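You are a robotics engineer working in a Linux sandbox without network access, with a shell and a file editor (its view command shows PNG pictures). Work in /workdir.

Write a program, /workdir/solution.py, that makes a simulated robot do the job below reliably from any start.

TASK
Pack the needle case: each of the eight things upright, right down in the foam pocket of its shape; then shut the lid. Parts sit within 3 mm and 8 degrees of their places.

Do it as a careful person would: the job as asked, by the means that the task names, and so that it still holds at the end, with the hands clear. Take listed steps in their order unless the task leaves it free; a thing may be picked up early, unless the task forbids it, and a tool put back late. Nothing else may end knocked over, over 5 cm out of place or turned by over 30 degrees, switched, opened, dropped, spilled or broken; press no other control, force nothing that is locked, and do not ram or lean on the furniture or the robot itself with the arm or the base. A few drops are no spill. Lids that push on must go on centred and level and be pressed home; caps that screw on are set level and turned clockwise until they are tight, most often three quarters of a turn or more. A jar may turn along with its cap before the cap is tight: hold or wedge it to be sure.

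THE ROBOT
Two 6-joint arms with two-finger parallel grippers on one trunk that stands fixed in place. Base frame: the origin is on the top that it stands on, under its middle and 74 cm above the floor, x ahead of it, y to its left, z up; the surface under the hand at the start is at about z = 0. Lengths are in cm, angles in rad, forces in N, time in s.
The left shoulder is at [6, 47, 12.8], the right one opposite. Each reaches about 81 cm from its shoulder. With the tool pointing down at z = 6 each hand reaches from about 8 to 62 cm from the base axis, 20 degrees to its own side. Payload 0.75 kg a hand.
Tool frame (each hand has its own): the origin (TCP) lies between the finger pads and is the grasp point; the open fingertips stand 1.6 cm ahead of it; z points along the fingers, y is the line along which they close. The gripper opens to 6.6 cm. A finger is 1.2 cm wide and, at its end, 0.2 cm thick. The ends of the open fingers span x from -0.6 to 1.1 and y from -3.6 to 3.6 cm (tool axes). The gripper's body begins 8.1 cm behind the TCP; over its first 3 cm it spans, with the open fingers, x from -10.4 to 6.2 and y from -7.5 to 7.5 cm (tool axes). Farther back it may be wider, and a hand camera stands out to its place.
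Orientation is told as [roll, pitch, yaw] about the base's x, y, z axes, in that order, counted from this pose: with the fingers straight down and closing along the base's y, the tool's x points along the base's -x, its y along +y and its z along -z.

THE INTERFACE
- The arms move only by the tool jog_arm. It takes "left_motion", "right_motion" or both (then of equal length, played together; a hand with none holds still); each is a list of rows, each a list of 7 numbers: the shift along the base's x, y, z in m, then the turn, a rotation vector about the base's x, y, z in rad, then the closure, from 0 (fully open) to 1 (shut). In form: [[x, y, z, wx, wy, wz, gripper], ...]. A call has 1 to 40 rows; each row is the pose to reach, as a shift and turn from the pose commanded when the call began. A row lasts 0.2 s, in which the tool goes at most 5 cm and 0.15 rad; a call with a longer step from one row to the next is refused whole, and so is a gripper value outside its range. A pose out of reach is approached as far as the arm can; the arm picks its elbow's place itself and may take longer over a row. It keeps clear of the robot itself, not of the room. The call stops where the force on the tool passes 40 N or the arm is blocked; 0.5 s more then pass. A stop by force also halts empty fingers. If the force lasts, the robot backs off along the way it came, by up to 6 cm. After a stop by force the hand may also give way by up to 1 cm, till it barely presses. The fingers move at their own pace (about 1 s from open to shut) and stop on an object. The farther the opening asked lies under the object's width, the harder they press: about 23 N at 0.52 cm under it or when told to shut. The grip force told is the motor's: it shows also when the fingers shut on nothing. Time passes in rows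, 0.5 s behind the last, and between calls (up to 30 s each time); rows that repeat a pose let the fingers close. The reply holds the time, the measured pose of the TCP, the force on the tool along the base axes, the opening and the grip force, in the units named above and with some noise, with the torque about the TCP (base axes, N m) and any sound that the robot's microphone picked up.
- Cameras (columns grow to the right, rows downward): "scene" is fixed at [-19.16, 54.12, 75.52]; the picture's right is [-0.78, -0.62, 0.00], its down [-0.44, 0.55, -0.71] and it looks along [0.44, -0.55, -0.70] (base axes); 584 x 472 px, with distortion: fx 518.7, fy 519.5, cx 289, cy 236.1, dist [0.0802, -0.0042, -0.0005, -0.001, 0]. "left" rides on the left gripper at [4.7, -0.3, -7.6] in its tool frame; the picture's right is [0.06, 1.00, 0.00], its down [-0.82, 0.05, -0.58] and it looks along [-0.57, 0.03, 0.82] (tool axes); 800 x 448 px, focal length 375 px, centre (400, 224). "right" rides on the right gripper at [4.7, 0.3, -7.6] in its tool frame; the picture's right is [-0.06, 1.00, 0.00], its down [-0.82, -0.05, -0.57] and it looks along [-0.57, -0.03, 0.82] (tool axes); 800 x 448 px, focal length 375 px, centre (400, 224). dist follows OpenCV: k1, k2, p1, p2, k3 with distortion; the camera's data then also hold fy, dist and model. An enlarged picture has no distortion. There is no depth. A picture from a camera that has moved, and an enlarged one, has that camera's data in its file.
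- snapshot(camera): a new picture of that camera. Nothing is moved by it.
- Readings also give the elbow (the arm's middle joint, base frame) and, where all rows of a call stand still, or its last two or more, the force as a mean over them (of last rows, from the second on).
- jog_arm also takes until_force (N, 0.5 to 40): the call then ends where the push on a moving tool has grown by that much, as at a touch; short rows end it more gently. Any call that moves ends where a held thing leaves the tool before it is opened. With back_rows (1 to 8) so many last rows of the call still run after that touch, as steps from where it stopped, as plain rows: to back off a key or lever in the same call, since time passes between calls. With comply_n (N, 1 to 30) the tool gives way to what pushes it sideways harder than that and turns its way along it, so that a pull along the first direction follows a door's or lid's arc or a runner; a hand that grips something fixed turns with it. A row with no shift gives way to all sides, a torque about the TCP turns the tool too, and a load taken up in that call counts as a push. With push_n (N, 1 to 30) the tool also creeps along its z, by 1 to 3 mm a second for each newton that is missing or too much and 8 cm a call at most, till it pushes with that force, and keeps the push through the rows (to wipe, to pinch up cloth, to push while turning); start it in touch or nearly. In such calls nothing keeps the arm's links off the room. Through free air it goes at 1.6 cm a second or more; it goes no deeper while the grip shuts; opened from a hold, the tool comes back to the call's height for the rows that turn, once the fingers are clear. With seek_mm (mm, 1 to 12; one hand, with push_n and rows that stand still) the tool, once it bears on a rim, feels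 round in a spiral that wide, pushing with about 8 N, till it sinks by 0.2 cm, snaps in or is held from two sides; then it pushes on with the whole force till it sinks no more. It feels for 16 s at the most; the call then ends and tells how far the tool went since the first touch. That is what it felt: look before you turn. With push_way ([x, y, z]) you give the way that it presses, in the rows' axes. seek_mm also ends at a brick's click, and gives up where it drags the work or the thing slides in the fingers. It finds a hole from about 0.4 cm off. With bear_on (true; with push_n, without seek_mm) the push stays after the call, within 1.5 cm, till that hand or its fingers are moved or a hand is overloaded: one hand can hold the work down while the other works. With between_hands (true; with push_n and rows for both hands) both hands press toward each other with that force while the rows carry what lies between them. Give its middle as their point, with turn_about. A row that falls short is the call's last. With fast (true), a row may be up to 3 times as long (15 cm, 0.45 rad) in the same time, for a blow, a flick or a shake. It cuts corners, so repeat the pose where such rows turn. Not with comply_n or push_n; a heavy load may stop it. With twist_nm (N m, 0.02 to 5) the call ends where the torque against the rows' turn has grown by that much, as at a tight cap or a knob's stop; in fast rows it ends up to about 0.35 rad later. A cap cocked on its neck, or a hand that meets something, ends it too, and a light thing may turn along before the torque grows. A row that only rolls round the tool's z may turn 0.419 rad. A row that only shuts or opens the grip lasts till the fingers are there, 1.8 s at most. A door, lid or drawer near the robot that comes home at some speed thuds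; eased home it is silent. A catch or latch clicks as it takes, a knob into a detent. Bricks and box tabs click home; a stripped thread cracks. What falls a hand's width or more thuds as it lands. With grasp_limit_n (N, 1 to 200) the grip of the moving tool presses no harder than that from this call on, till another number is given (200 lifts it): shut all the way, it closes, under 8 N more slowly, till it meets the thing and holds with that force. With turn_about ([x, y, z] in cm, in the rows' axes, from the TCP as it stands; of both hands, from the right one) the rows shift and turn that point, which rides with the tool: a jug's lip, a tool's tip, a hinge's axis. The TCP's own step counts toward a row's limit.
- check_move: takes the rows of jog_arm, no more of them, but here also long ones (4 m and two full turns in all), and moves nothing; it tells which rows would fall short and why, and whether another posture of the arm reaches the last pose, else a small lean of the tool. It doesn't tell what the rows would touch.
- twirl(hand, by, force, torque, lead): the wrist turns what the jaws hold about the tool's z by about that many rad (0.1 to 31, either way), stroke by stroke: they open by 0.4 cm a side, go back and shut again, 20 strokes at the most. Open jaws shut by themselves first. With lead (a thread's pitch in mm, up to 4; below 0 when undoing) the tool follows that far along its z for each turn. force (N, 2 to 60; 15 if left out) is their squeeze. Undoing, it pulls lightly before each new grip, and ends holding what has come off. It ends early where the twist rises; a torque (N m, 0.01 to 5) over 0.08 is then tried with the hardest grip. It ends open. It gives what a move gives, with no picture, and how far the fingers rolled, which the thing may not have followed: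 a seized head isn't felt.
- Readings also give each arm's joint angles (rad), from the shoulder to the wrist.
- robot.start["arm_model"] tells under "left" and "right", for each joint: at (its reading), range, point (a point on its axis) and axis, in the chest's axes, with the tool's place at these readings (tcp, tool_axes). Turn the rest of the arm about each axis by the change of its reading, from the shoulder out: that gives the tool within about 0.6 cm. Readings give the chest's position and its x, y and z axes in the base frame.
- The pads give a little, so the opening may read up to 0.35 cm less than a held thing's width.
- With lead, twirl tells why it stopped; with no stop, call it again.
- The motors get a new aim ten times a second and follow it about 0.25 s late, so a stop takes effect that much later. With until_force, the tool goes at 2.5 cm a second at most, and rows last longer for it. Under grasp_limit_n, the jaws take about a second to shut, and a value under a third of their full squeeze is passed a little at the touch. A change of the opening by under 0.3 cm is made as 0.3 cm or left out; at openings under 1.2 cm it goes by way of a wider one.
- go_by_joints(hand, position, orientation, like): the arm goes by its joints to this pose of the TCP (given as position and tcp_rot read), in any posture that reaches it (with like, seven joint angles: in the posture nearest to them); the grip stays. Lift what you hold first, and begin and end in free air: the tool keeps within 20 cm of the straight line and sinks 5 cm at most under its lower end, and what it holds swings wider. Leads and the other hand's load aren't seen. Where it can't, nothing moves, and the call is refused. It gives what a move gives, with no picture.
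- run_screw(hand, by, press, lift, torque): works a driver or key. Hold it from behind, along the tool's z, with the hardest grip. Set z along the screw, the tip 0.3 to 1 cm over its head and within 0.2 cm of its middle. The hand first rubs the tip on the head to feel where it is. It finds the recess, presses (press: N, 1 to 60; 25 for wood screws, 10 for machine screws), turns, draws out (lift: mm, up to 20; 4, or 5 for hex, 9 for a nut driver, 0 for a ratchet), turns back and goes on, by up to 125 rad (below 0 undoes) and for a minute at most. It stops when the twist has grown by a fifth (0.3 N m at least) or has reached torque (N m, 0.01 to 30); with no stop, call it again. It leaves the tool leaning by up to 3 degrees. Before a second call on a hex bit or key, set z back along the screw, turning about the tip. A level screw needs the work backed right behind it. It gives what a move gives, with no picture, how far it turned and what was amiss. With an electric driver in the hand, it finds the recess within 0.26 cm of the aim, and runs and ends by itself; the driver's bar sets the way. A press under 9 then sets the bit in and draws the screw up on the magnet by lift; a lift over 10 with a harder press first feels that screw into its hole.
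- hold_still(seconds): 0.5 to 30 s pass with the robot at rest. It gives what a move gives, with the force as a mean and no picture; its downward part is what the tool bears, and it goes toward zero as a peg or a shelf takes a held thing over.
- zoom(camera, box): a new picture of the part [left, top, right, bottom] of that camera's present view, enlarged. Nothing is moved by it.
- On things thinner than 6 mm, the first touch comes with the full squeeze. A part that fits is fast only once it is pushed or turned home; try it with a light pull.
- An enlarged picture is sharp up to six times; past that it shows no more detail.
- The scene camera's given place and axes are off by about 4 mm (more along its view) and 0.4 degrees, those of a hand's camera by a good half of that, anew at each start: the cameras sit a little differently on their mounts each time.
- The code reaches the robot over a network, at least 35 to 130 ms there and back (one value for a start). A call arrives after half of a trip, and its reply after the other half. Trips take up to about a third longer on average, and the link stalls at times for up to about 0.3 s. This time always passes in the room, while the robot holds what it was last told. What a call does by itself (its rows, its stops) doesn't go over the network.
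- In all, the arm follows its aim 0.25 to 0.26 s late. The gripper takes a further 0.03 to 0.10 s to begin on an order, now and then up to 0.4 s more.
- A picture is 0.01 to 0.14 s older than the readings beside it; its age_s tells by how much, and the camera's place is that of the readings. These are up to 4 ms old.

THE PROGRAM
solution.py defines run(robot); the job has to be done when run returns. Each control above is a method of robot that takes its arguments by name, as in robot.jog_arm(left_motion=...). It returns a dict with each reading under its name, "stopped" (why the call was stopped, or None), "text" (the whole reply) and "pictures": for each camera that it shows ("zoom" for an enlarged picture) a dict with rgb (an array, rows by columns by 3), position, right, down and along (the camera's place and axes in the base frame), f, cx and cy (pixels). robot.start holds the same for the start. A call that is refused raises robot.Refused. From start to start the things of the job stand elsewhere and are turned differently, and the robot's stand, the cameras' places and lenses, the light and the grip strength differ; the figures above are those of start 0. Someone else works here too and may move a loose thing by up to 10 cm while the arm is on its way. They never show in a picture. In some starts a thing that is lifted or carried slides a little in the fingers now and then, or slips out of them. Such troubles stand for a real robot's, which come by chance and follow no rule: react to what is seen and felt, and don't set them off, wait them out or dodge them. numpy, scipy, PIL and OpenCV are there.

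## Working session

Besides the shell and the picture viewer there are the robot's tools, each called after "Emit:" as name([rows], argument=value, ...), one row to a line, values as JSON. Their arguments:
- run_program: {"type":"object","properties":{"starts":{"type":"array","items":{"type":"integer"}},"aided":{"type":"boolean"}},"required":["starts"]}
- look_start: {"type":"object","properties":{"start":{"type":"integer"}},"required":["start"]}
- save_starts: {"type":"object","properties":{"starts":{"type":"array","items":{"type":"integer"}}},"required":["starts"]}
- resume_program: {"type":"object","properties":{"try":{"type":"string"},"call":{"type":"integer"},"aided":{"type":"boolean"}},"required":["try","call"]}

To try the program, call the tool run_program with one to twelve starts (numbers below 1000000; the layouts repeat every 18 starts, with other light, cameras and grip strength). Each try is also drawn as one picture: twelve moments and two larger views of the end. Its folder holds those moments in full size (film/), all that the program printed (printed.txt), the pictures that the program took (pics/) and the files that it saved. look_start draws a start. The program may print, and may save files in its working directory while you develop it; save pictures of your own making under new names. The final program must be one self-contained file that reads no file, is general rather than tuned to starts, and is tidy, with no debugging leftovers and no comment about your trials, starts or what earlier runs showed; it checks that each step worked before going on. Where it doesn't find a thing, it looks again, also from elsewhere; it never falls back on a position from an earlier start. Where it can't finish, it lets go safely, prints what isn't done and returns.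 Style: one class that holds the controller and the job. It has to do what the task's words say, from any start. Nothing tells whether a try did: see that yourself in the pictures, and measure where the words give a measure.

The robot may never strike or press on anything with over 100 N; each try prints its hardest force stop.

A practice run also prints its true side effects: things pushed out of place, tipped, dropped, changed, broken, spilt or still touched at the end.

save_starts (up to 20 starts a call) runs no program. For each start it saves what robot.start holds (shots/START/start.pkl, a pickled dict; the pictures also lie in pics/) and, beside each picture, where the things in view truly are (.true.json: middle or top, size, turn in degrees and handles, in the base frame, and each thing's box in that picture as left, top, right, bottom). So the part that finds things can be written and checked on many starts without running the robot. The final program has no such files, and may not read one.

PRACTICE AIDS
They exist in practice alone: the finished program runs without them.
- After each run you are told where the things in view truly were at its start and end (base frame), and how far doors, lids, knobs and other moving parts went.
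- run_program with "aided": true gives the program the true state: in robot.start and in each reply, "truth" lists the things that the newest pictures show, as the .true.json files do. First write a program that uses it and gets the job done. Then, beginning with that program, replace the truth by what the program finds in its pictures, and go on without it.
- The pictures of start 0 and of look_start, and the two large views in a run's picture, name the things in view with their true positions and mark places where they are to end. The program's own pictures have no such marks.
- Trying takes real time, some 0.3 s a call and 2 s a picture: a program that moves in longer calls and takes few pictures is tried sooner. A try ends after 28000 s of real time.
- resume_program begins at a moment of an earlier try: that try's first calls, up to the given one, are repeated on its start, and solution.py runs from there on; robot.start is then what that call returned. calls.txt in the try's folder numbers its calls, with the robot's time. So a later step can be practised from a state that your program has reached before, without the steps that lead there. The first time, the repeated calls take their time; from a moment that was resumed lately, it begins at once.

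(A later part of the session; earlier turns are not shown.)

Emit:
run_program(starts=[9], aided=true)

```text
start 9: the program ran to its end; ended at 39 s after 364 calls; force stops 0; side effects: none; picture: runs/016_start9/film.png
truly, at the start (base frame, cm): needle case middle [39.2, -7.3, 2.3], turned 74.0 degrees; record weight middle [41.0, -35.0, 2.0], turned 73.0 degrees; record centre middle [28.3, 34.3, 1.3], turned -138.0 degrees; record centre middle [12.1, -35.0, 1.3], turned 97.0 degrees; stylus cleaner bottle middle [42.2, 16.8, 2.8], turned -131.0 degrees; record brush middle [12.3, -25.5, 1.7], turned -159.0 degrees; stylus box middle [16.4, 6.9, 1.7], turned -48.0 degrees; stylus box middle [27.1, -39.7, 1.7], turned 133.0 degrees; music drive middle [30.6, 17.0, 2.2], turned 71.0 degrees; needle case lid middle [24.6, -3.1, 11.6], turned to 110.0 degrees (shut 0.0, open 110.0)
truly, at the end (base frame, cm): needle case middle [39.2, -7.3, 2.3], turned 74.0 degrees; record weight middle [41.0, -35.0, 2.0], turned 73.0 degrees; record centre middle [28.3, 34.3, 1.3], turned -138.0 degrees; record centre middle [12.1, -35.0, 1.3], turned 97.0 degrees; stylus cleaner bottle middle [42.2, 16.8, 2.8], turned -131.0 degrees; record brush middle [12.3, -25.5, 1.7], turned -159.0 degrees; stylus box middle [16.4, 6.9, 1.7], turned -48.0 degrees; stylus box middle [27.1, -39.7, 1.7], turned 133.0 degrees; music drive middle [30.6, 17.0, 2.2], turned 71.0 degrees; needle case lid middle [24.6, -3.1, 11.6], turned to 110.0 degrees (shut 0.0, open 110.0)
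truly, parts that move: needle case lid turns from 0 (shut) to 110 (open) degrees: 110 at the start, 110 to 110 on the way, 110 at the end
left hand would fall short: row 27, 28, 29, 30, 31, 32, 33, 34, 35 (row 27: the arm would meet the robot's body; short by 1.1 cm and 0.0 rad; no clear posture reaches the last pose from here)
right hand would fall short: row 22, 23, 24, 25, 26, 27, 28, 29, 30 (row 22: the arm would meet the robot's body; short by 1.3 cm and 0.0 rad; no clear posture reaches the last pose from here)
```

```bash
cd /workdir && ls && wc -l src/*.py && cat src/00_head.py
```

```text
__pycache__
dev
packer.py
pics
runs
shots
solution.py
src
start0
v
  324 src/00_head.py
  108 src/10_pictures.py
  247 src/20_motion.py
  230 src/30_seeing.py
  257 src/40_things.py
   88 src/50_plan.py
  181 src/60_handling.py
   66 src/70_lid.py
   72 src/90_run.py
 1573 total
"""Packs the needle case and shuts its lid.

Lengths are in cm, angles in rad, and poses are 4 x 4 matrices in the base frame. The arms read their
poses wrongly by some degrees, so the case, whose shape is known, serves to calibrate the arms and the
cameras. Each thing is then measured on the table, in the fingers and in its pocket.
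"""
from types import SimpleNamespace as Record

import cv2
import numpy as np
from scipy.sparse.csgraph import dijkstra
from scipy.spatial.transform import Rotation

# ---------------------------------------------------------------------------------------------- geometry

X, Y, Z = 0, 1, 2


def shift(x=0.0, y=0.0, z=0.0):
    """A translation; arrays give a stack of them."""
    offset = np.stack(np.broadcast_arrays(x, y, z), -1)
    pose = np.tile(np.eye(4), offset.shape[:-1] + (1, 1))
    pose[..., :3, 3] = offset
    return pose


def turn(axis, angle):
    """A rotation about a coordinate axis; an array gives a stack of them."""
    pose = np.tile(np.eye(4), np.shape(angle) + (1, 1))
    i, j = (axis + 1) % 3, (axis + 2) % 3
    pose[..., i, i] = pose[..., j, j] = np.cos(angle)
    pose[..., j, i] = np.sin(angle)
    pose[..., i, j] = -np.sin(angle)
    return pose


def nudge(step):
    """The pose of a shift and a rotation vector, given as six numbers."""
    step = np.array(step, float)
    pose = shift(step[..., 0], step[..., 1], step[..., 2])
    pose[..., :3, :3] = Rotation.from_rotvec(step[..., 3:].reshape(-1, 3)).as_matrix().reshape(step.shape[:-1] + (3, 3))
    return pose


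def change(start, end):
    """The shift and the rotation vector, in base axes, that lead from one pose to another."""
    spin = Rotation.from_matrix(end[..., :3, :3] @ np.swapaxes(start[..., :3, :3], -1, -2))
    return np.concatenate([end[..., :3, 3] - start[..., :3, 3], spin.as_rotvec()], -1)


def moved(pose, step):
    """The pose after such a change."""
    result = nudge(step) @ pose
    result[..., :3, 3] = pose[..., :3, 3] + np.asarray(step)[..., :3]
    return result


def inverse(pose):
    return np.linalg.inv(pose)


def carry(pose, points):
    """Points (n x 3) taken through a pose or a stack of poses."""
    return np.atleast_2d(points) @ np.swapaxes(pose[..., :3, :3], -1, -2) + pose[..., None, :3, 3]


def length(vectors):
    return np.linalg.norm(vectors, axis=-1)


def grid(*values):
    """All combinations of the values, one to a row."""
    return np.stack(np.meshgrid(*values, indexing='ij'), -1).reshape(-1, len(values)).astype(float)


CORNERS = grid([-1, 1], [-1, 1], [-1, 1])


def circle(count):
    return np.linspace(0, 2 * np.pi, count, endpoint=False)


def box(pose, half, radius=0.0):
    """An obstacle: a box that is padded all round by the radius."""
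    return Record(into=inverse(pose), half=np.array(half, float), radius=radius)


def distances(points, boxes):
    """How far each point lies outside the nearest of the boxes."""
    flat = points.reshape(-1, 3).T.astype(np.float32)
    least = np.full(flat.shape[1], 99.0, np.float32)
    for solid in boxes:
        into, half = solid.into.astype(np.float32), solid.half.astype(np.float32)
        beyond = np.abs(into[:3, :3] @ flat + into[:3, 3:]) - half[:, None]
        outside = np.sqrt((np.maximum(beyond, 0) ** 2).sum(0))
        least = np.minimum(least, outside + np.minimum(beyond.max(0), 0) - solid.radius)
    return least.reshape(points.shape[:-1])


def hidden(eye, points, boxes):
    """Whether a box lies between the eye and each point."""
    hit = np.zeros(np.broadcast_shapes(np.shape(eye), points.shape)[:-1], bool)
    for solid in boxes:
        start, half = carry(solid.into, eye), solid.half + solid.radius
        way = carry(solid.into, points) - start + 1e-9
        first, second = (-half - start) / way, (half - start) / way
        enter, leave = np.minimum(first, second).max(-1), np.maximum(first, second).min(-1)
        hit |= (enter < leave) & (enter < 1) & (leave > 0)
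    return hit


# ---------------------------------------------------------------------------------------------- the robot

ARMS = ('left', 'right')
SIDE = {'left': 1, 'right': -1}
JOINT_SIGNS = {'left': np.array([-1, 1, 1, -1, 1, -1]), 'right': np.ones(6)}
SHOULDER_X, SHOULDER_Y, SHOULDER_Z = 6.0, 47.0, 12.8
UPPER_ARM, ELBOW_OFFSET, FOREARM, HAND = 30.0, 6.0, 30.0, 19.97
LOWEST = np.array([-2.6, -1.6, 0.42, -2.4, 0.25, -2.9])
HIGHEST = np.array([2.6, 1.17, 2.9, 2.4, 2.1, 2.9])
SAG = np.array([0, -0.025, -0.004, 0, 0, 0])
PLAY = np.array([0.005, 0.010, 0.006, 0.002, 0.002, 0.005])
OPEN = 6.6
DOWN = turn(Y, np.pi)
PINCH = shift(0.37, 0.0, 1.5)
HOVER, BACK = shift(z=4.5), shift(z=-4.5)
TAKING_ROOM, LEAVING_ROOM = 1.6, 0.8

# Balls (x, y, z, radius) in the tool frame that cover the hand. A finger's y counts from its pad.
FINGER_BALLS = np.array([[x, y, z, radius] for xs, y, z, radius in (
    ((0.0, 0.75), 0.1, 1.45, 0.15), ((-0.1, 0.7), 0.35, 0.7, 0.5), ((-0.35, 0.7), 0.65, -0.5, 0.85),
    ((-0.6, 0.75), 1.05, -2.0, 1.2), ((-1.1, 0.3, 1.7), 1.4, -4.0, 1.6), ((-1.0, 1.7), 1.4, -6.2, 1.8)) for x in xs])
HAND_BALLS = np.array([[x, y, -9.6, 2.3] for x in (-1.4, 1.4) for y in (-6, -3, 0, 3, 6)] + [
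    [4.7, 0, -8.3, 2.2], [-8.6, -1.1, -9.9, 2.4], [-8.6, 1.1, -9.9, 2.4], [-6.8, 0, -12.2, 3.4],
    [0, 0, -13, 4.3], [0, 0, -16.5, 4.2], [0, 0, -20, 4.5]])
FINGER_SHAPES = [np.array([[0.87, 0.18, 1.58], [0.87, 0, 1.58], [-0.13, 0, 1.6], [-0.13, 0.18, 1.6],
                           [-2.5, 0.65, -4.9], [2.15, 3.05, -4.9], [2.15, 0.65, -4.9], [-2.5, 3.05, -4.9]]),
                 np.array([[x, y, z] for x, z in ((1.5, -2), (2.85, -4.3), (3.0, -5.3), (-1, -4.5), (1, -6))
                           for y in (0.45, 1.0 - 0.4 * z)])]
MAST = [box(shift(z=2.5), (0, 0, 2.5), 5.8),
        box(shift(-7.9, 0, 31) @ turn(Y, -0.3), (0, 0, 27), 3.0)]


def limbs(arm, joints):
    """The poses of upper arm, forearm and tool at these joint angles."""
    waist, shoulder, elbow, roll, pitch, twist = np.moveaxis(joints, -1, 0)
    upper = shift(SHOULDER_X, SIDE[arm] * SHOULDER_Y, SHOULDER_Z) @ turn(Z, waist) @ turn(Y, shoulder)
    fore = upper @ shift(ELBOW_OFFSET, 0, UPPER_ARM) @ turn(Y, elbow)
    return upper, fore, fore @ shift(z=FOREARM) @ turn(Z, roll) @ turn(Y, pitch) @ turn(Z, twist) @ shift(z=HAND)


def tool_pose(arm, joints):
    return limbs(arm, joints)[2]


def solve_joints(arm, tool):
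    """The joint angles that put the tool at a pose; not numbers where it is out of reach."""
    wrist = tool[..., :3, 3] - HAND * tool[..., :3, Z] - [SHOULDER_X, SIDE[arm] * SHOULDER_Y, SHOULDER_Z]
    upper, offset = np.hypot(UPPER_ARM, ELBOW_OFFSET), np.arctan2(ELBOW_OFFSET, UPPER_ARM)
    cosine = (length(wrist) ** 2 - upper ** 2 - FOREARM ** 2) / (2 * upper * FOREARM)
    bend = np.arccos(np.where(np.abs(cosine) <= 1, cosine, np.nan))
    waist = np.arctan2(wrist[..., Y], wrist[..., X])
    shoulder = (np.arctan2(length(wrist[..., :2]), wrist[..., Z]) - offset
                - np.arctan2(FOREARM * np.sin(bend), upper + FOREARM * cosine))
    rest = turn(Y, -shoulder - bend - offset) @ turn(Z, -waist) @ tool
    return np.stack([waist, shoulder, bend + offset, np.arctan2(rest[..., Y, Z], rest[..., X, Z]),
                     np.arccos(np.clip(rest[..., Z, Z], -1, 1)), np.arctan2(rest[..., Z, Y], -rest[..., Z, X])], -1)


def reserve(joints):
    """How far the joints stay from their limits; negative where a pose can't be reached."""
    return np.nan_to_num(np.minimum(joints - LOWEST, HIGHEST - joints).min(-1), nan=-1.0)


def arm_balls(arm, joints, gap):
    """Centres and radii of balls that cover the arm."""
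    upper, fore, tool = limbs(arm, joints)
    parts = [(tool @ shift(y=side * gap / 2), FINGER_BALLS * [1, side, 1, 1]) for side in (1, -1)]
    parts += [(tool, HAND_BALLS), (fore, grid([0], [0], np.arange(0, 30, 4.5), [4.5])),
              (upper, grid([0], [0], [14, 22, 29], [5.0]))]
    return (np.concatenate([carry(pose, balls[:, :3]) for pose, balls in parts], -2),
            np.concatenate([balls[:, 3] for _, balls in parts]))


# ---------------------------------------------------------------------------------------------- the things

def lathe(*profile):
    """Points on a turned shape, from (radius, height) pairs."""
    return np.array([[r * np.cos(angle), r * np.sin(angle), z] for r, z in profile for angle in circle(40)])


def block(half_x, half_y, low, high, fillet):
    """Points on a box with rounded edges."""
    ways = np.array([way for way in grid(range(3), range(3), range(3)) if way.max() == 2])
    corner = np.array([half_x, half_y, (high - low) / 2]) - fillet + fillet * ways / length(ways)[:, None]
    return np.vstack([corner * signs for signs in CORNERS]) + [0, 0, (low + high) / 2]


def grip(width, height, slide=0.0, across=Y, lean=np.pi, price=0.0):
    """Ways to pinch a thing across an axis: tool poses in its frame, each with the width and a price."""
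    leans, slides = grid(np.arange(-lean, lean, np.pi / 36), np.unique(np.linspace(-slide, slide, 5))).T
    axes = {X: [turn(Z, np.pi / 2)], Y: [np.eye(4)], Z: [turn(X, np.pi / 2), turn(X, -np.pi / 2)]}[across]
    return [Record(pose=shift(x, 0, height) @ axis @ turn(Y, angle) @ DOWN @ inverse(PINCH), width=width,
                   price=price + 0.5 * abs(x)) for axis in axes for angle, x in zip(leans, slides)]


# Lowest and highest hue in degrees, and least saturation.
COLOURS = {'maroon': (-35, -3, 0.3), 'red': (-8, 11, 0.42), 'orange': (12, 36, 0.38), 'wood': (11, 37, 0.33),
           'brass': (33, 58, 0.38), 'yellow': (36, 66, 0.35), 'green': (105, 165, 0.3), 'blue': (-160, -122, 0.3)}

# A thing stands on the origin of its frame, with its length along x, and looks the same in so many
# turns about z. It is a stack of convex slabs, each with its colour if that isn't black or white.
ROUND = 24
WEIGHT = Record(
    name='record weight', half=np.array([2.6, 2.6, 1.95]), turns=ROUND, colour='brass',
    slabs=[(lathe((2.57, 0), (2.6, 0.03), (2.6, 1.77), (2.57, 1.8)), 'brass'),
           (lathe((1.2, 1.8), (1.2, 3.81), (1.11, 3.9)), 'brass')],
    grips=grip(2.4, 2.6, lean=np.pi / 3) + grip(5.2, 0.9, price=3.0))
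CENTRE = Record(
    name='record centre', half=np.array([1.9, 1.9, 1.3]), turns=ROUND, colour='red',
    slabs=[(lathe((1.85, 0), (1.9, 0.05), (1.9, 2.08), (1.6, 2.35), (1.0, 2.5), (0.36, 2.6)), 'red'),
           (lathe((0.36, 2.6), (0.36, 2.61)), None)],
    grips=grip(3.8, 1.55, lean=np.pi / 3) + grip(3.8, 0.9, price=3.0))
BOTTLE = Record(
    name='stylus cleaner bottle', half=np.array([1.2, 1.2, 2.8]), turns=ROUND, colour='green',
    slabs=[(lathe((1.1, 0), (1.2, 0.1), (1.2, 1.15)), 'green'), (lathe((1.21, 1.15), (1.21, 2.95)), None),
           (lathe((1.2, 2.95), (1.2, 3.72), (0.81, 4.1)), 'green'),
           (lathe((0.81, 4.1), (0.81, 5.5), (0.71, 5.6)), 'green')],
    grips=grip(1.6, 4.65, lean=np.pi / 3) + grip(2.4, 2.6, price=3.0))
BRUSH = Record(
    name='record brush', half=np.array([4.2, 1.1, 1.7]), turns=2, colour='wood',
    slabs=[(block(4.07, 0.97, 0, 0.8, 0.1), 'maroon'), (block(4.2, 1.1, 0.8, 3.4, 0.4), 'wood')],
    grips=grip(2.2, 2.15, slide=2.4) + grip(2.2, 1.4, price=3.0) + grip(3.4, 1.7, slide=2.4, across=Z, price=3.0))
STYLUS_BOX = Record(
    name='stylus box', half=np.array([1.6, 1.6, 1.7]), turns=4, colour='orange',
    slabs=[(block(1.6, 1.6, 0, 3.4, 0.16), 'orange'), (lathe((1.08, 3.4), (1.08, 3.41)), None)],
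    grips=grip(3.2, 2.2) + grip(3.2, 1.6, price=3.0))
DRIVE = Record(
    name='music drive', half=np.array([2.9, 0.8, 2.2]), turns=2, colour='blue',
    slabs=[(block(2.9, 0.8, 0, 4.4, 0.24), 'blue')],
    grips=grip(1.6, 3.2, slide=1.6) + grip(5.8, 3.2, across=X, price=3.0)
    + grip(1.6, 2.2, price=3.0) + grip(5.8, 2.2, across=X, price=4.0))
KINDS = (WEIGHT, CENTRE, BOTTLE, BRUSH, STYLUS_BOX, DRIVE)


def middle(thing):
    return carry(thing.pose, [0, 0, thing.kind.half[Z]])[0]


def thing_box(thing):
    return box(thing.pose @ shift(z=thing.kind.half[Z]), thing.kind.half)


def alike(kind):
    """The turns after which a thing looks the same."""
    return turn(Z, circle(kind.turns))


def resting(kind):
    """The ways in which a thing can lie with its middle over the origin, each with the number of
    quarter turns in the fingers that it takes to stand it up."""
    ways = [(np.eye(4), 0), (turn(Y, np.pi / 2), 1), (turn(Y, np.pi), 2)]
    if kind.turns == 2:
        ways.append((turn(X, np.pi / 2), 1 if 2 * kind.half[X] < OPEN else 2))
    return [(shift(z=np.abs(way[Z, :3]) @ kind.half) @ way @ shift(z=-kind.half[Z]), steps) for way, steps in ways]


def lying_poses(kind):
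    """Poses that cover those ways, turned all round."""
    poses = []
    for way, _ in resting(kind):
        turns = kind.turns if abs(way[Z, Z]) > 0.5 else 1
        poses += list(turn(Z, circle(ROUND)[:ROUND // turns]) @ way)
    return poses


def lies_alike(kind, first, second):
    """Whether a thing has the same side up at two poses, and its top the same way if it doesn't stand."""
    same_side = kind.turns > 2 or abs(first[Z, :2] @ second[Z, :2]) + first[Z, Z] * second[Z, Z] > 0.9
    return same_side and first[:3, Z] @ second[:3, Z] > 0.9


# ---------------------------------------------------------------------------------------------- the case

# The case's frame lies on the table under the middle of the foam, with y toward the hinge.
CASE_X, CASE_Y, RIM_Z, RIM_WIDTH, FOAM_Z = 13.53, 8.04, 4.58, 0.48, 4.2
CHAMFER, CLEARANCE = 0.155, 0.08
HINGE = shift(0, 8.3, 4.6)
LID_OPEN, LID_LENGTH, LID_DEPTH = np.radians(110), 16.34, 3.5
POCKETS = [(WEIGHT, shift(-9.0, 3.5, 2.8)), (CENTRE, shift(-2.0, 3.5, 3.2)), (CENTRE, shift(4.2, 3.5, 3.2)),
           (BOTTLE, shift(9.8, 3.8, 1.2)), (BRUSH, shift(-7.4, -3.7, 2.6)), (STYLUS_BOX, shift(0.4, -3.5, 2.6)),
           (STYLUS_BOX, shift(5.4, -3.5, 2.6)), (DRIVE, shift(10.3, -3.2, 1.8) @ turn(Z, np.pi / 2))]


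def rectangle(half_x, half_y, count):
    """Points along the sides of a rectangle, and the outward normals there."""
    normals = np.repeat([[1.0, 0, 0], [0, 1, 0], [-1, 0, 0], [0, -1, 0]], count, 0)
    along = np.tile(np.linspace(-0.82, 0.82, count), 4)[:, None] * np.cross([0, 0, 1], normals)
    return (normals + along) * [half_x, half_y, 0], normals


def pocket_edge(kind):
    """Points round the floor of the pocket for a thing, and the outward normals there."""
    if kind.turns == ROUND:
        return lathe((kind.half[X] + CLEARANCE, 0)), lathe((1, 0))
    return rectangle(*kind.half[:2] + CLEARANCE, 9)


def pocket_margin(kind, points):
    """How far points lie within the pocket's walls, seen from above."""
    if kind.turns == ROUND:
        return kind.half[X] + CLEARANCE - length(points[..., :2])
    return (kind.half[:2] + CLEARANCE - np.abs(points[..., :2])).min(-1)


# ---------------------------------------------------------------------------------------------- calibration

# The unknowns: joint offsets, camera mounts, the case's x, y and yaw, and what is amiss in a single view.
OFFSETS = {'left': slice(0, 6), 'right': slice(6, 12)}
MOUNTS = {'left': slice(12, 18), 'right': slice(18, 24), 'scene': slice(24, 30)}
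CASE, VIEW = slice(30, 33), slice(33, 39)
VIEW_SPREAD = np.array([0.04] * 3 + [0.0012] * 3)
SPREAD = np.r_[[0.02, 0.01, 0.01, 0.04, 0.025, 0.04] * 2, ([0.3] * 3 + [0.005] * 3) * 2, [0.6] * 3, [0.008] * 3,
               20, 20, 1, VIEW_SPREAD]
```

```bash
cd /workdir && cat src/20_motion.py
```

```text
class Packer:
    """The controller and the job."""

    class Trouble(Exception):
        """A step that can't be done as planned."""

    def __init__(self, robot):
        self.robot = robot
        self.reading = robot.start
        self.random = np.random.default_rng(0)
        self.bias, self.doubt = np.zeros(len(SPREAD)), np.diag(SPREAD ** 2)
        self.case_known, self.lid_angle, self.walls = False, LID_OPEN, []
        self.pockets = [Record(kind=kind, seat=seat, filled=False, failures=0) for kind, seat in POCKETS]
        self.loose, self.upset, self.mishap, self.setbacks = [], set(), None, 0
        self.surveyed = self.shut = False
        self.white = {name: self.white_of(picture['rgb']) for name, picture in robot.start['pictures'].items()}
        self.hands = {}
        for arm in ARMS:
            self.hands[arm] = Record(
                aim=self.read_joints(arm) + SAG, sag=SAG.copy(), play=PLAY.copy(), gap=OPEN, held=None, slack=2.0,
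                mount=inverse(tool_pose(arm, self.read_joints(arm))) @ self.camera_of(robot.start['pictures'][arm]))

    # ------------------------------------------------------------------------------------------ moving

    def read_joints(self, arm):
        """The joint angles as read, refined by the finer reading of the tool's position."""
        joints = np.delete(self.reading[arm + '_joint angles'], 2) * JOINT_SIGNS[arm]
        places = tool_pose(arm, joints + 1e-4 * np.eye(7, 6, -1))[:, :3, 3]
        slopes = (places[1:] - places[0]) / 1e-4
        miss = self.reading[arm + '_position'] - places[0]
        return joints + slopes @ np.linalg.solve(slopes.T @ slopes + 400 * np.eye(3), miss)

    def joints(self, arm):
        return self.read_joints(arm) + self.bias[OFFSETS[arm]]

    def tool(self, arm):
        return tool_pose(arm, self.joints(arm))

    def command(self, arm, aims):
        """Sends joint aims, one to a row. Tells whether the arm went through them without a stop."""
        hand = self.hands[arm]
        for first in range(0, len(aims), 40):
            part = aims[first:first + 40]
            steps = change(tool_pose(arm, hand.aim), tool_pose(arm, part)) * [0.01, 0.01, 0.01, 1, 1, 1]
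            rows = np.c_[steps, np.full(len(part), 1 - hand.gap / OPEN)]
            try:
                self.reading = self.robot.jog_arm(**{arm + '_motion': rows.tolist()})
            except self.robot.Refused as refusal:
                raise self.Trouble(f'a move of the {arm} arm was refused: {refusal}') from refusal
            hand.aim = part[-1]
            if self.reading['stopped']:
                hand.aim = self.read_joints(arm) + hand.sag
                return False
        return True

    def drive(self, arm, path, free=True):
        """Leads the arm along a path of true joint angles.

        The aims run ahead of the path by what gravity and friction take from each joint. Moves through
        free air teach how much that is.
        """
        hand, before = self.hands[arm], self.read_joints(arm)
        path = path - self.bias[OFFSETS[arm]]
        ways, way = [], np.zeros(6)
        for step in np.diff(np.vstack([before, path]), axis=0):
            way = np.where(np.abs(step) > 2e-4, np.sign(step), way)
            ways.append(way)
        aims = path + hand.sag + hand.play * np.array(ways)
        if not self.command(arm, np.vstack([aims, aims[-1]])):
            raise self.Trouble(f"the {arm} arm was stopped: {self.reading['stopped']}")
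        if free:
            after = self.read_joints(arm)
            lag = hand.aim - after
            sliding = (after - before) * way > 0.0015
            hand.sag = np.where(sliding, lag - hand.play * way, np.clip(hand.sag, lag - hand.play, lag + hand.play))

    @staticmethod
    def span(arm, start, end):
        """The length of a move in joint space, with turns counted at the hand's outer parts."""
        poses = tool_pose(arm, np.linspace(start, end, 7))
        steps = change(poses[:-1], poses[1:])
        return np.maximum(length(steps[:, :3]), 22 * length(steps[:, 3:])).max() * 6

    def swing(self, arm, goal):
        """Moves straight through joint space, starting and ending gently."""
        start = self.joints(arm)
        share = np.linspace(0, 1, 3 + int(self.span(arm, start, goal) / 1.6))[1:, None]
        self.drive(arm, start + (goal - start) * share ** 2 * (3 - 2 * share))

    def glide(self, arm, pose, pace=0.7, free=True):
        """Moves the tool in a straight line, by `pace` in each row."""
        start = self.tool(arm)
        step = change(start, pose)
        count = 1 + int(max(length(step[:3]), 12 * length(step[3:])) / pace)
        path = solve_joints(arm, moved(start, np.linspace(0, 1, count + 1)[1:, None] * step))
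        if not np.abs(np.diff(np.vstack([self.joints(arm), path]), axis=0)).max() < 0.5:
            raise self.Trouble(f'the {arm} arm has no straight way to its goal')
        self.drive(arm, path, free)

    def settle(self, arm, pose, tolerance, tries=6):
        """Glides to a pose and corrects until the fingertips are there. Gives the shift that is left."""
        for _ in range(tries):
            miss = change(self.tool(arm) @ PINCH, pose @ PINCH)
            if length(miss[:3] * [1, 1, 0.5]) < tolerance and length(miss[3:]) < tolerance / 4:
                break
            self.glide(arm, pose)
        return change(self.tool(arm) @ PINCH, pose @ PINCH)[:3]

    def set_gap(self, arm, gap):
        """Opens or shuts the fingers, and gives the opening that they come to."""
        hand = self.hands[arm]
        gap = float(np.clip(gap, 0, OPEN))
        if gap != hand.gap:
            hand.gap = gap
            self.command(arm, np.tile(hand.aim, (3, 1)))
        return self.reading[arm + '_finger_gap']

    # ------------------------------------------------------------------------------------------ finding ways

    def case_pose(self, bias=None):
        x, y, yaw = np.moveaxis((self.bias if bias is None else bias)[..., CASE], -1, 0)
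        return shift(x, y) @ turn(Z, yaw)

    def lid_pose(self, angle):
        return self.case_pose() @ HINGE @ turn(X, -angle)

    def lid_boxes(self, angle):
        lid = self.lid_pose(angle)
        return [box(lid @ shift(0, CASE_Y - LID_LENGTH, LID_DEPTH / 2), (CASE_X, CASE_Y, LID_DEPTH / 2)),
                box(lid @ shift(0, -LID_LENGTH - 0.7, 1.5), (3.0, 0.75, 0.5))]

    def case_boxes(self):
        return [box(self.case_pose() @ shift(z=FOAM_Z / 2), (CASE_X, CASE_Y, FOAM_Z / 2)),
                box(self.case_pose() @ shift(0, -9.4, 2.3), (5.5, 1.4, 0.8))]

    def seated(self, pocket):
        """The thing that belongs in a pocket, in its place."""
        return Record(kind=pocket.kind, pose=self.case_pose() @ pocket.seat)

    def thing_boxes(self, but=None):
        things = self.loose + [self.seated(pocket) for pocket in self.pockets if pocket.filled]
        return [thing_box(thing) for thing in things if thing is not but]

    def room_boxes(self):
        """The table, the walls, the mast, and the feet of the arms."""
        feet = [box(shift(SHOULDER_X - 5, side * SHOULDER_Y), (5, 0, 6), 9.0) for side in SIDE.values()]
        return [box(shift(z=-50), (500, 500, 50))] + self.walls + MAST + feet

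    def obstacles(self, but=None):
        if not self.case_known:
            return self.room_boxes() + [box(shift(40, 0), (45, 28, 21.5)), box(shift(), (500, 500, 7))]
        return self.room_boxes() + self.case_boxes() + self.lid_boxes(self.lid_angle) + self.thing_boxes(but)

    def clearances(self, arm, joints, gap, boxes, held=None):
        """How far each ball of the arm, and each corner of a held thing, stays from the boxes."""
        centres, radii = arm_balls(arm, joints, gap)
        clear = distances(centres, boxes) - radii - self.hands[arm].slack
        if held is None:
            return clear
        corners = grid([-1, 0, 1], [-1, 1], [0, 2]) * held.kind.half
        return np.concatenate([clear, distances(carry(tool_pose(arm, joints) @ held.pose, corners), boxes)], -1)

    def strain(self, arm, poses, gaps, boxes):
        """A price for each tool pose that grows near obstacles and joint limits, and is infinite past them."""
        joints = solve_joints(arm, poses)
        price = np.full(joints.shape[:-1], np.inf)
        good = reserve(joints) > 0
        clear = self.clearances(arm, joints[good], gaps[good], boxes)
        tight = np.exp(-np.maximum(clear, 0) / 0.8).sum(-1) * 0.5 + 2 * np.exp(-reserve(joints[good]) / 0.1)
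        price[good] = np.where(clear.min(-1) > 0, tight, np.inf)
        return price

    def route(self, arm, goal):
        """Joint angles to pass through on a clear way to the goal, with a held thing low and upright."""
        held, start, boxes = self.hands[arm].held, self.joints(arm), self.obstacles()
        gap = self.reading[arm + '_finger_gap']
        least = np.minimum(1.2, self.clearances(arm, np.array([start, goal]), gap, boxes, held).min(0) - 0.25)

        def price(first, second):
            span = self.span(arm, first, second)
            joints = np.linspace(first, second, 4 + int(span / 1.2))
            clear = self.clearances(arm, joints, gap, boxes, held)
            if (clear < least).any():
                return np.inf
            extra = 6 * np.exp(-clear.min(1) / 1.2)
            if held is not None:
                extra += np.maximum((tool_pose(arm, joints) @ held.pose)[:, Z, 3] - 9, 0) / 5
            return 4 + span * (1 + extra.mean())

        for scatter in (1.0, 1.5, 2.0):
            share = np.clip(self.random.uniform(-0.4, 1.4, (500, 1)), 0, 1)
            steps = self.random.normal(size=(500, 6)) * self.random.uniform(0, scatter, (500, 1)) * [9, 9, 9, .1, .1, .3]
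            steps[:, Z] = np.abs(steps[:, Z])
            back = shift(z=self.random.uniform(-12, 0, 500))
            stops = solve_joints(arm, moved(tool_pose(arm, start + share * (goal - start)) @ back, steps))
            stops = stops[reserve(stops) > 0]
            stops = stops[self.clearances(arm, stops, gap, boxes, held).min(1) > 1.5][:int(45 * scatter)]
            nodes = np.vstack([start, goal, stops])
            poses = tool_pose(arm, nodes)
            prices = 4 + np.maximum(length(poses[:, None, :3, 3] - poses[:, :3, 3]),
                                    18 * np.abs(nodes[:, None] - nodes).max(-1))
            priced = set()
            while True:
                totals, previous = dijkstra(prices, indices=1, return_predecessors=True)
                if np.isinf(totals[0]):
                    break
                way = [0]
                while way[-1] != 1:
                    way.append(previous[way[-1]])
                legs = [(i, j) for i, j in zip(way, way[1:]) if (i, j) not in priced]
                if not legs:
                    return nodes[way[1:]]
                for i, j in legs:
                    prices[i, j] = prices[j, i] = price(nodes[i], nodes[j])
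                    priced |= {(i, j), (j, i)}
        raise self.Trouble(f'the {arm} arm finds no clear way')

    def travel(self, arm, pose):
        """Takes the tool to a pose, with the other arm out of the way."""
        self.park('left' if arm == 'right' else 'right')
        for joints in self.route(arm, solve_joints(arm, pose)):
            self.swing(arm, joints)

    def retreat(self, arm, pose):
        """Moves the tool straight toward a pose, as far as there is room."""
        start = self.tool(arm)
        poses = moved(start, np.linspace(0, 1, 8)[:, None] * change(start, pose))
        joints = solve_joints(arm, poses)
        clear = self.clearances(arm, joints, self.reading[arm + '_finger_gap'], self.obstacles()).min(1)
        good = np.cumprod((reserve(joints) > -0.05) & (clear > min(clear[0], 0.5) - 0.3)).sum()
        if good > 1:
            self.glide(arm, poses[good - 1], 0.5)

    def park(self, arm):
        home = solve_joints(arm, shift(28, SIDE[arm] * 42, 24) @ DOWN)
        if np.abs(self.joints(arm) - home).max() > 0.15:
            for joints in self.route(arm, home):
                self.swing(arm, joints)

    def rise(self, arm):
        """Lifts the hand by the shoulder alone until it is above the open lid."""
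        joints = self.joints(arm)
        while tool_pose(arm, joints)[Z, 3] < 28:
            joints = joints - [0, 0.02, 0, 0, 0, 0]
        self.swing(arm, joints)
```

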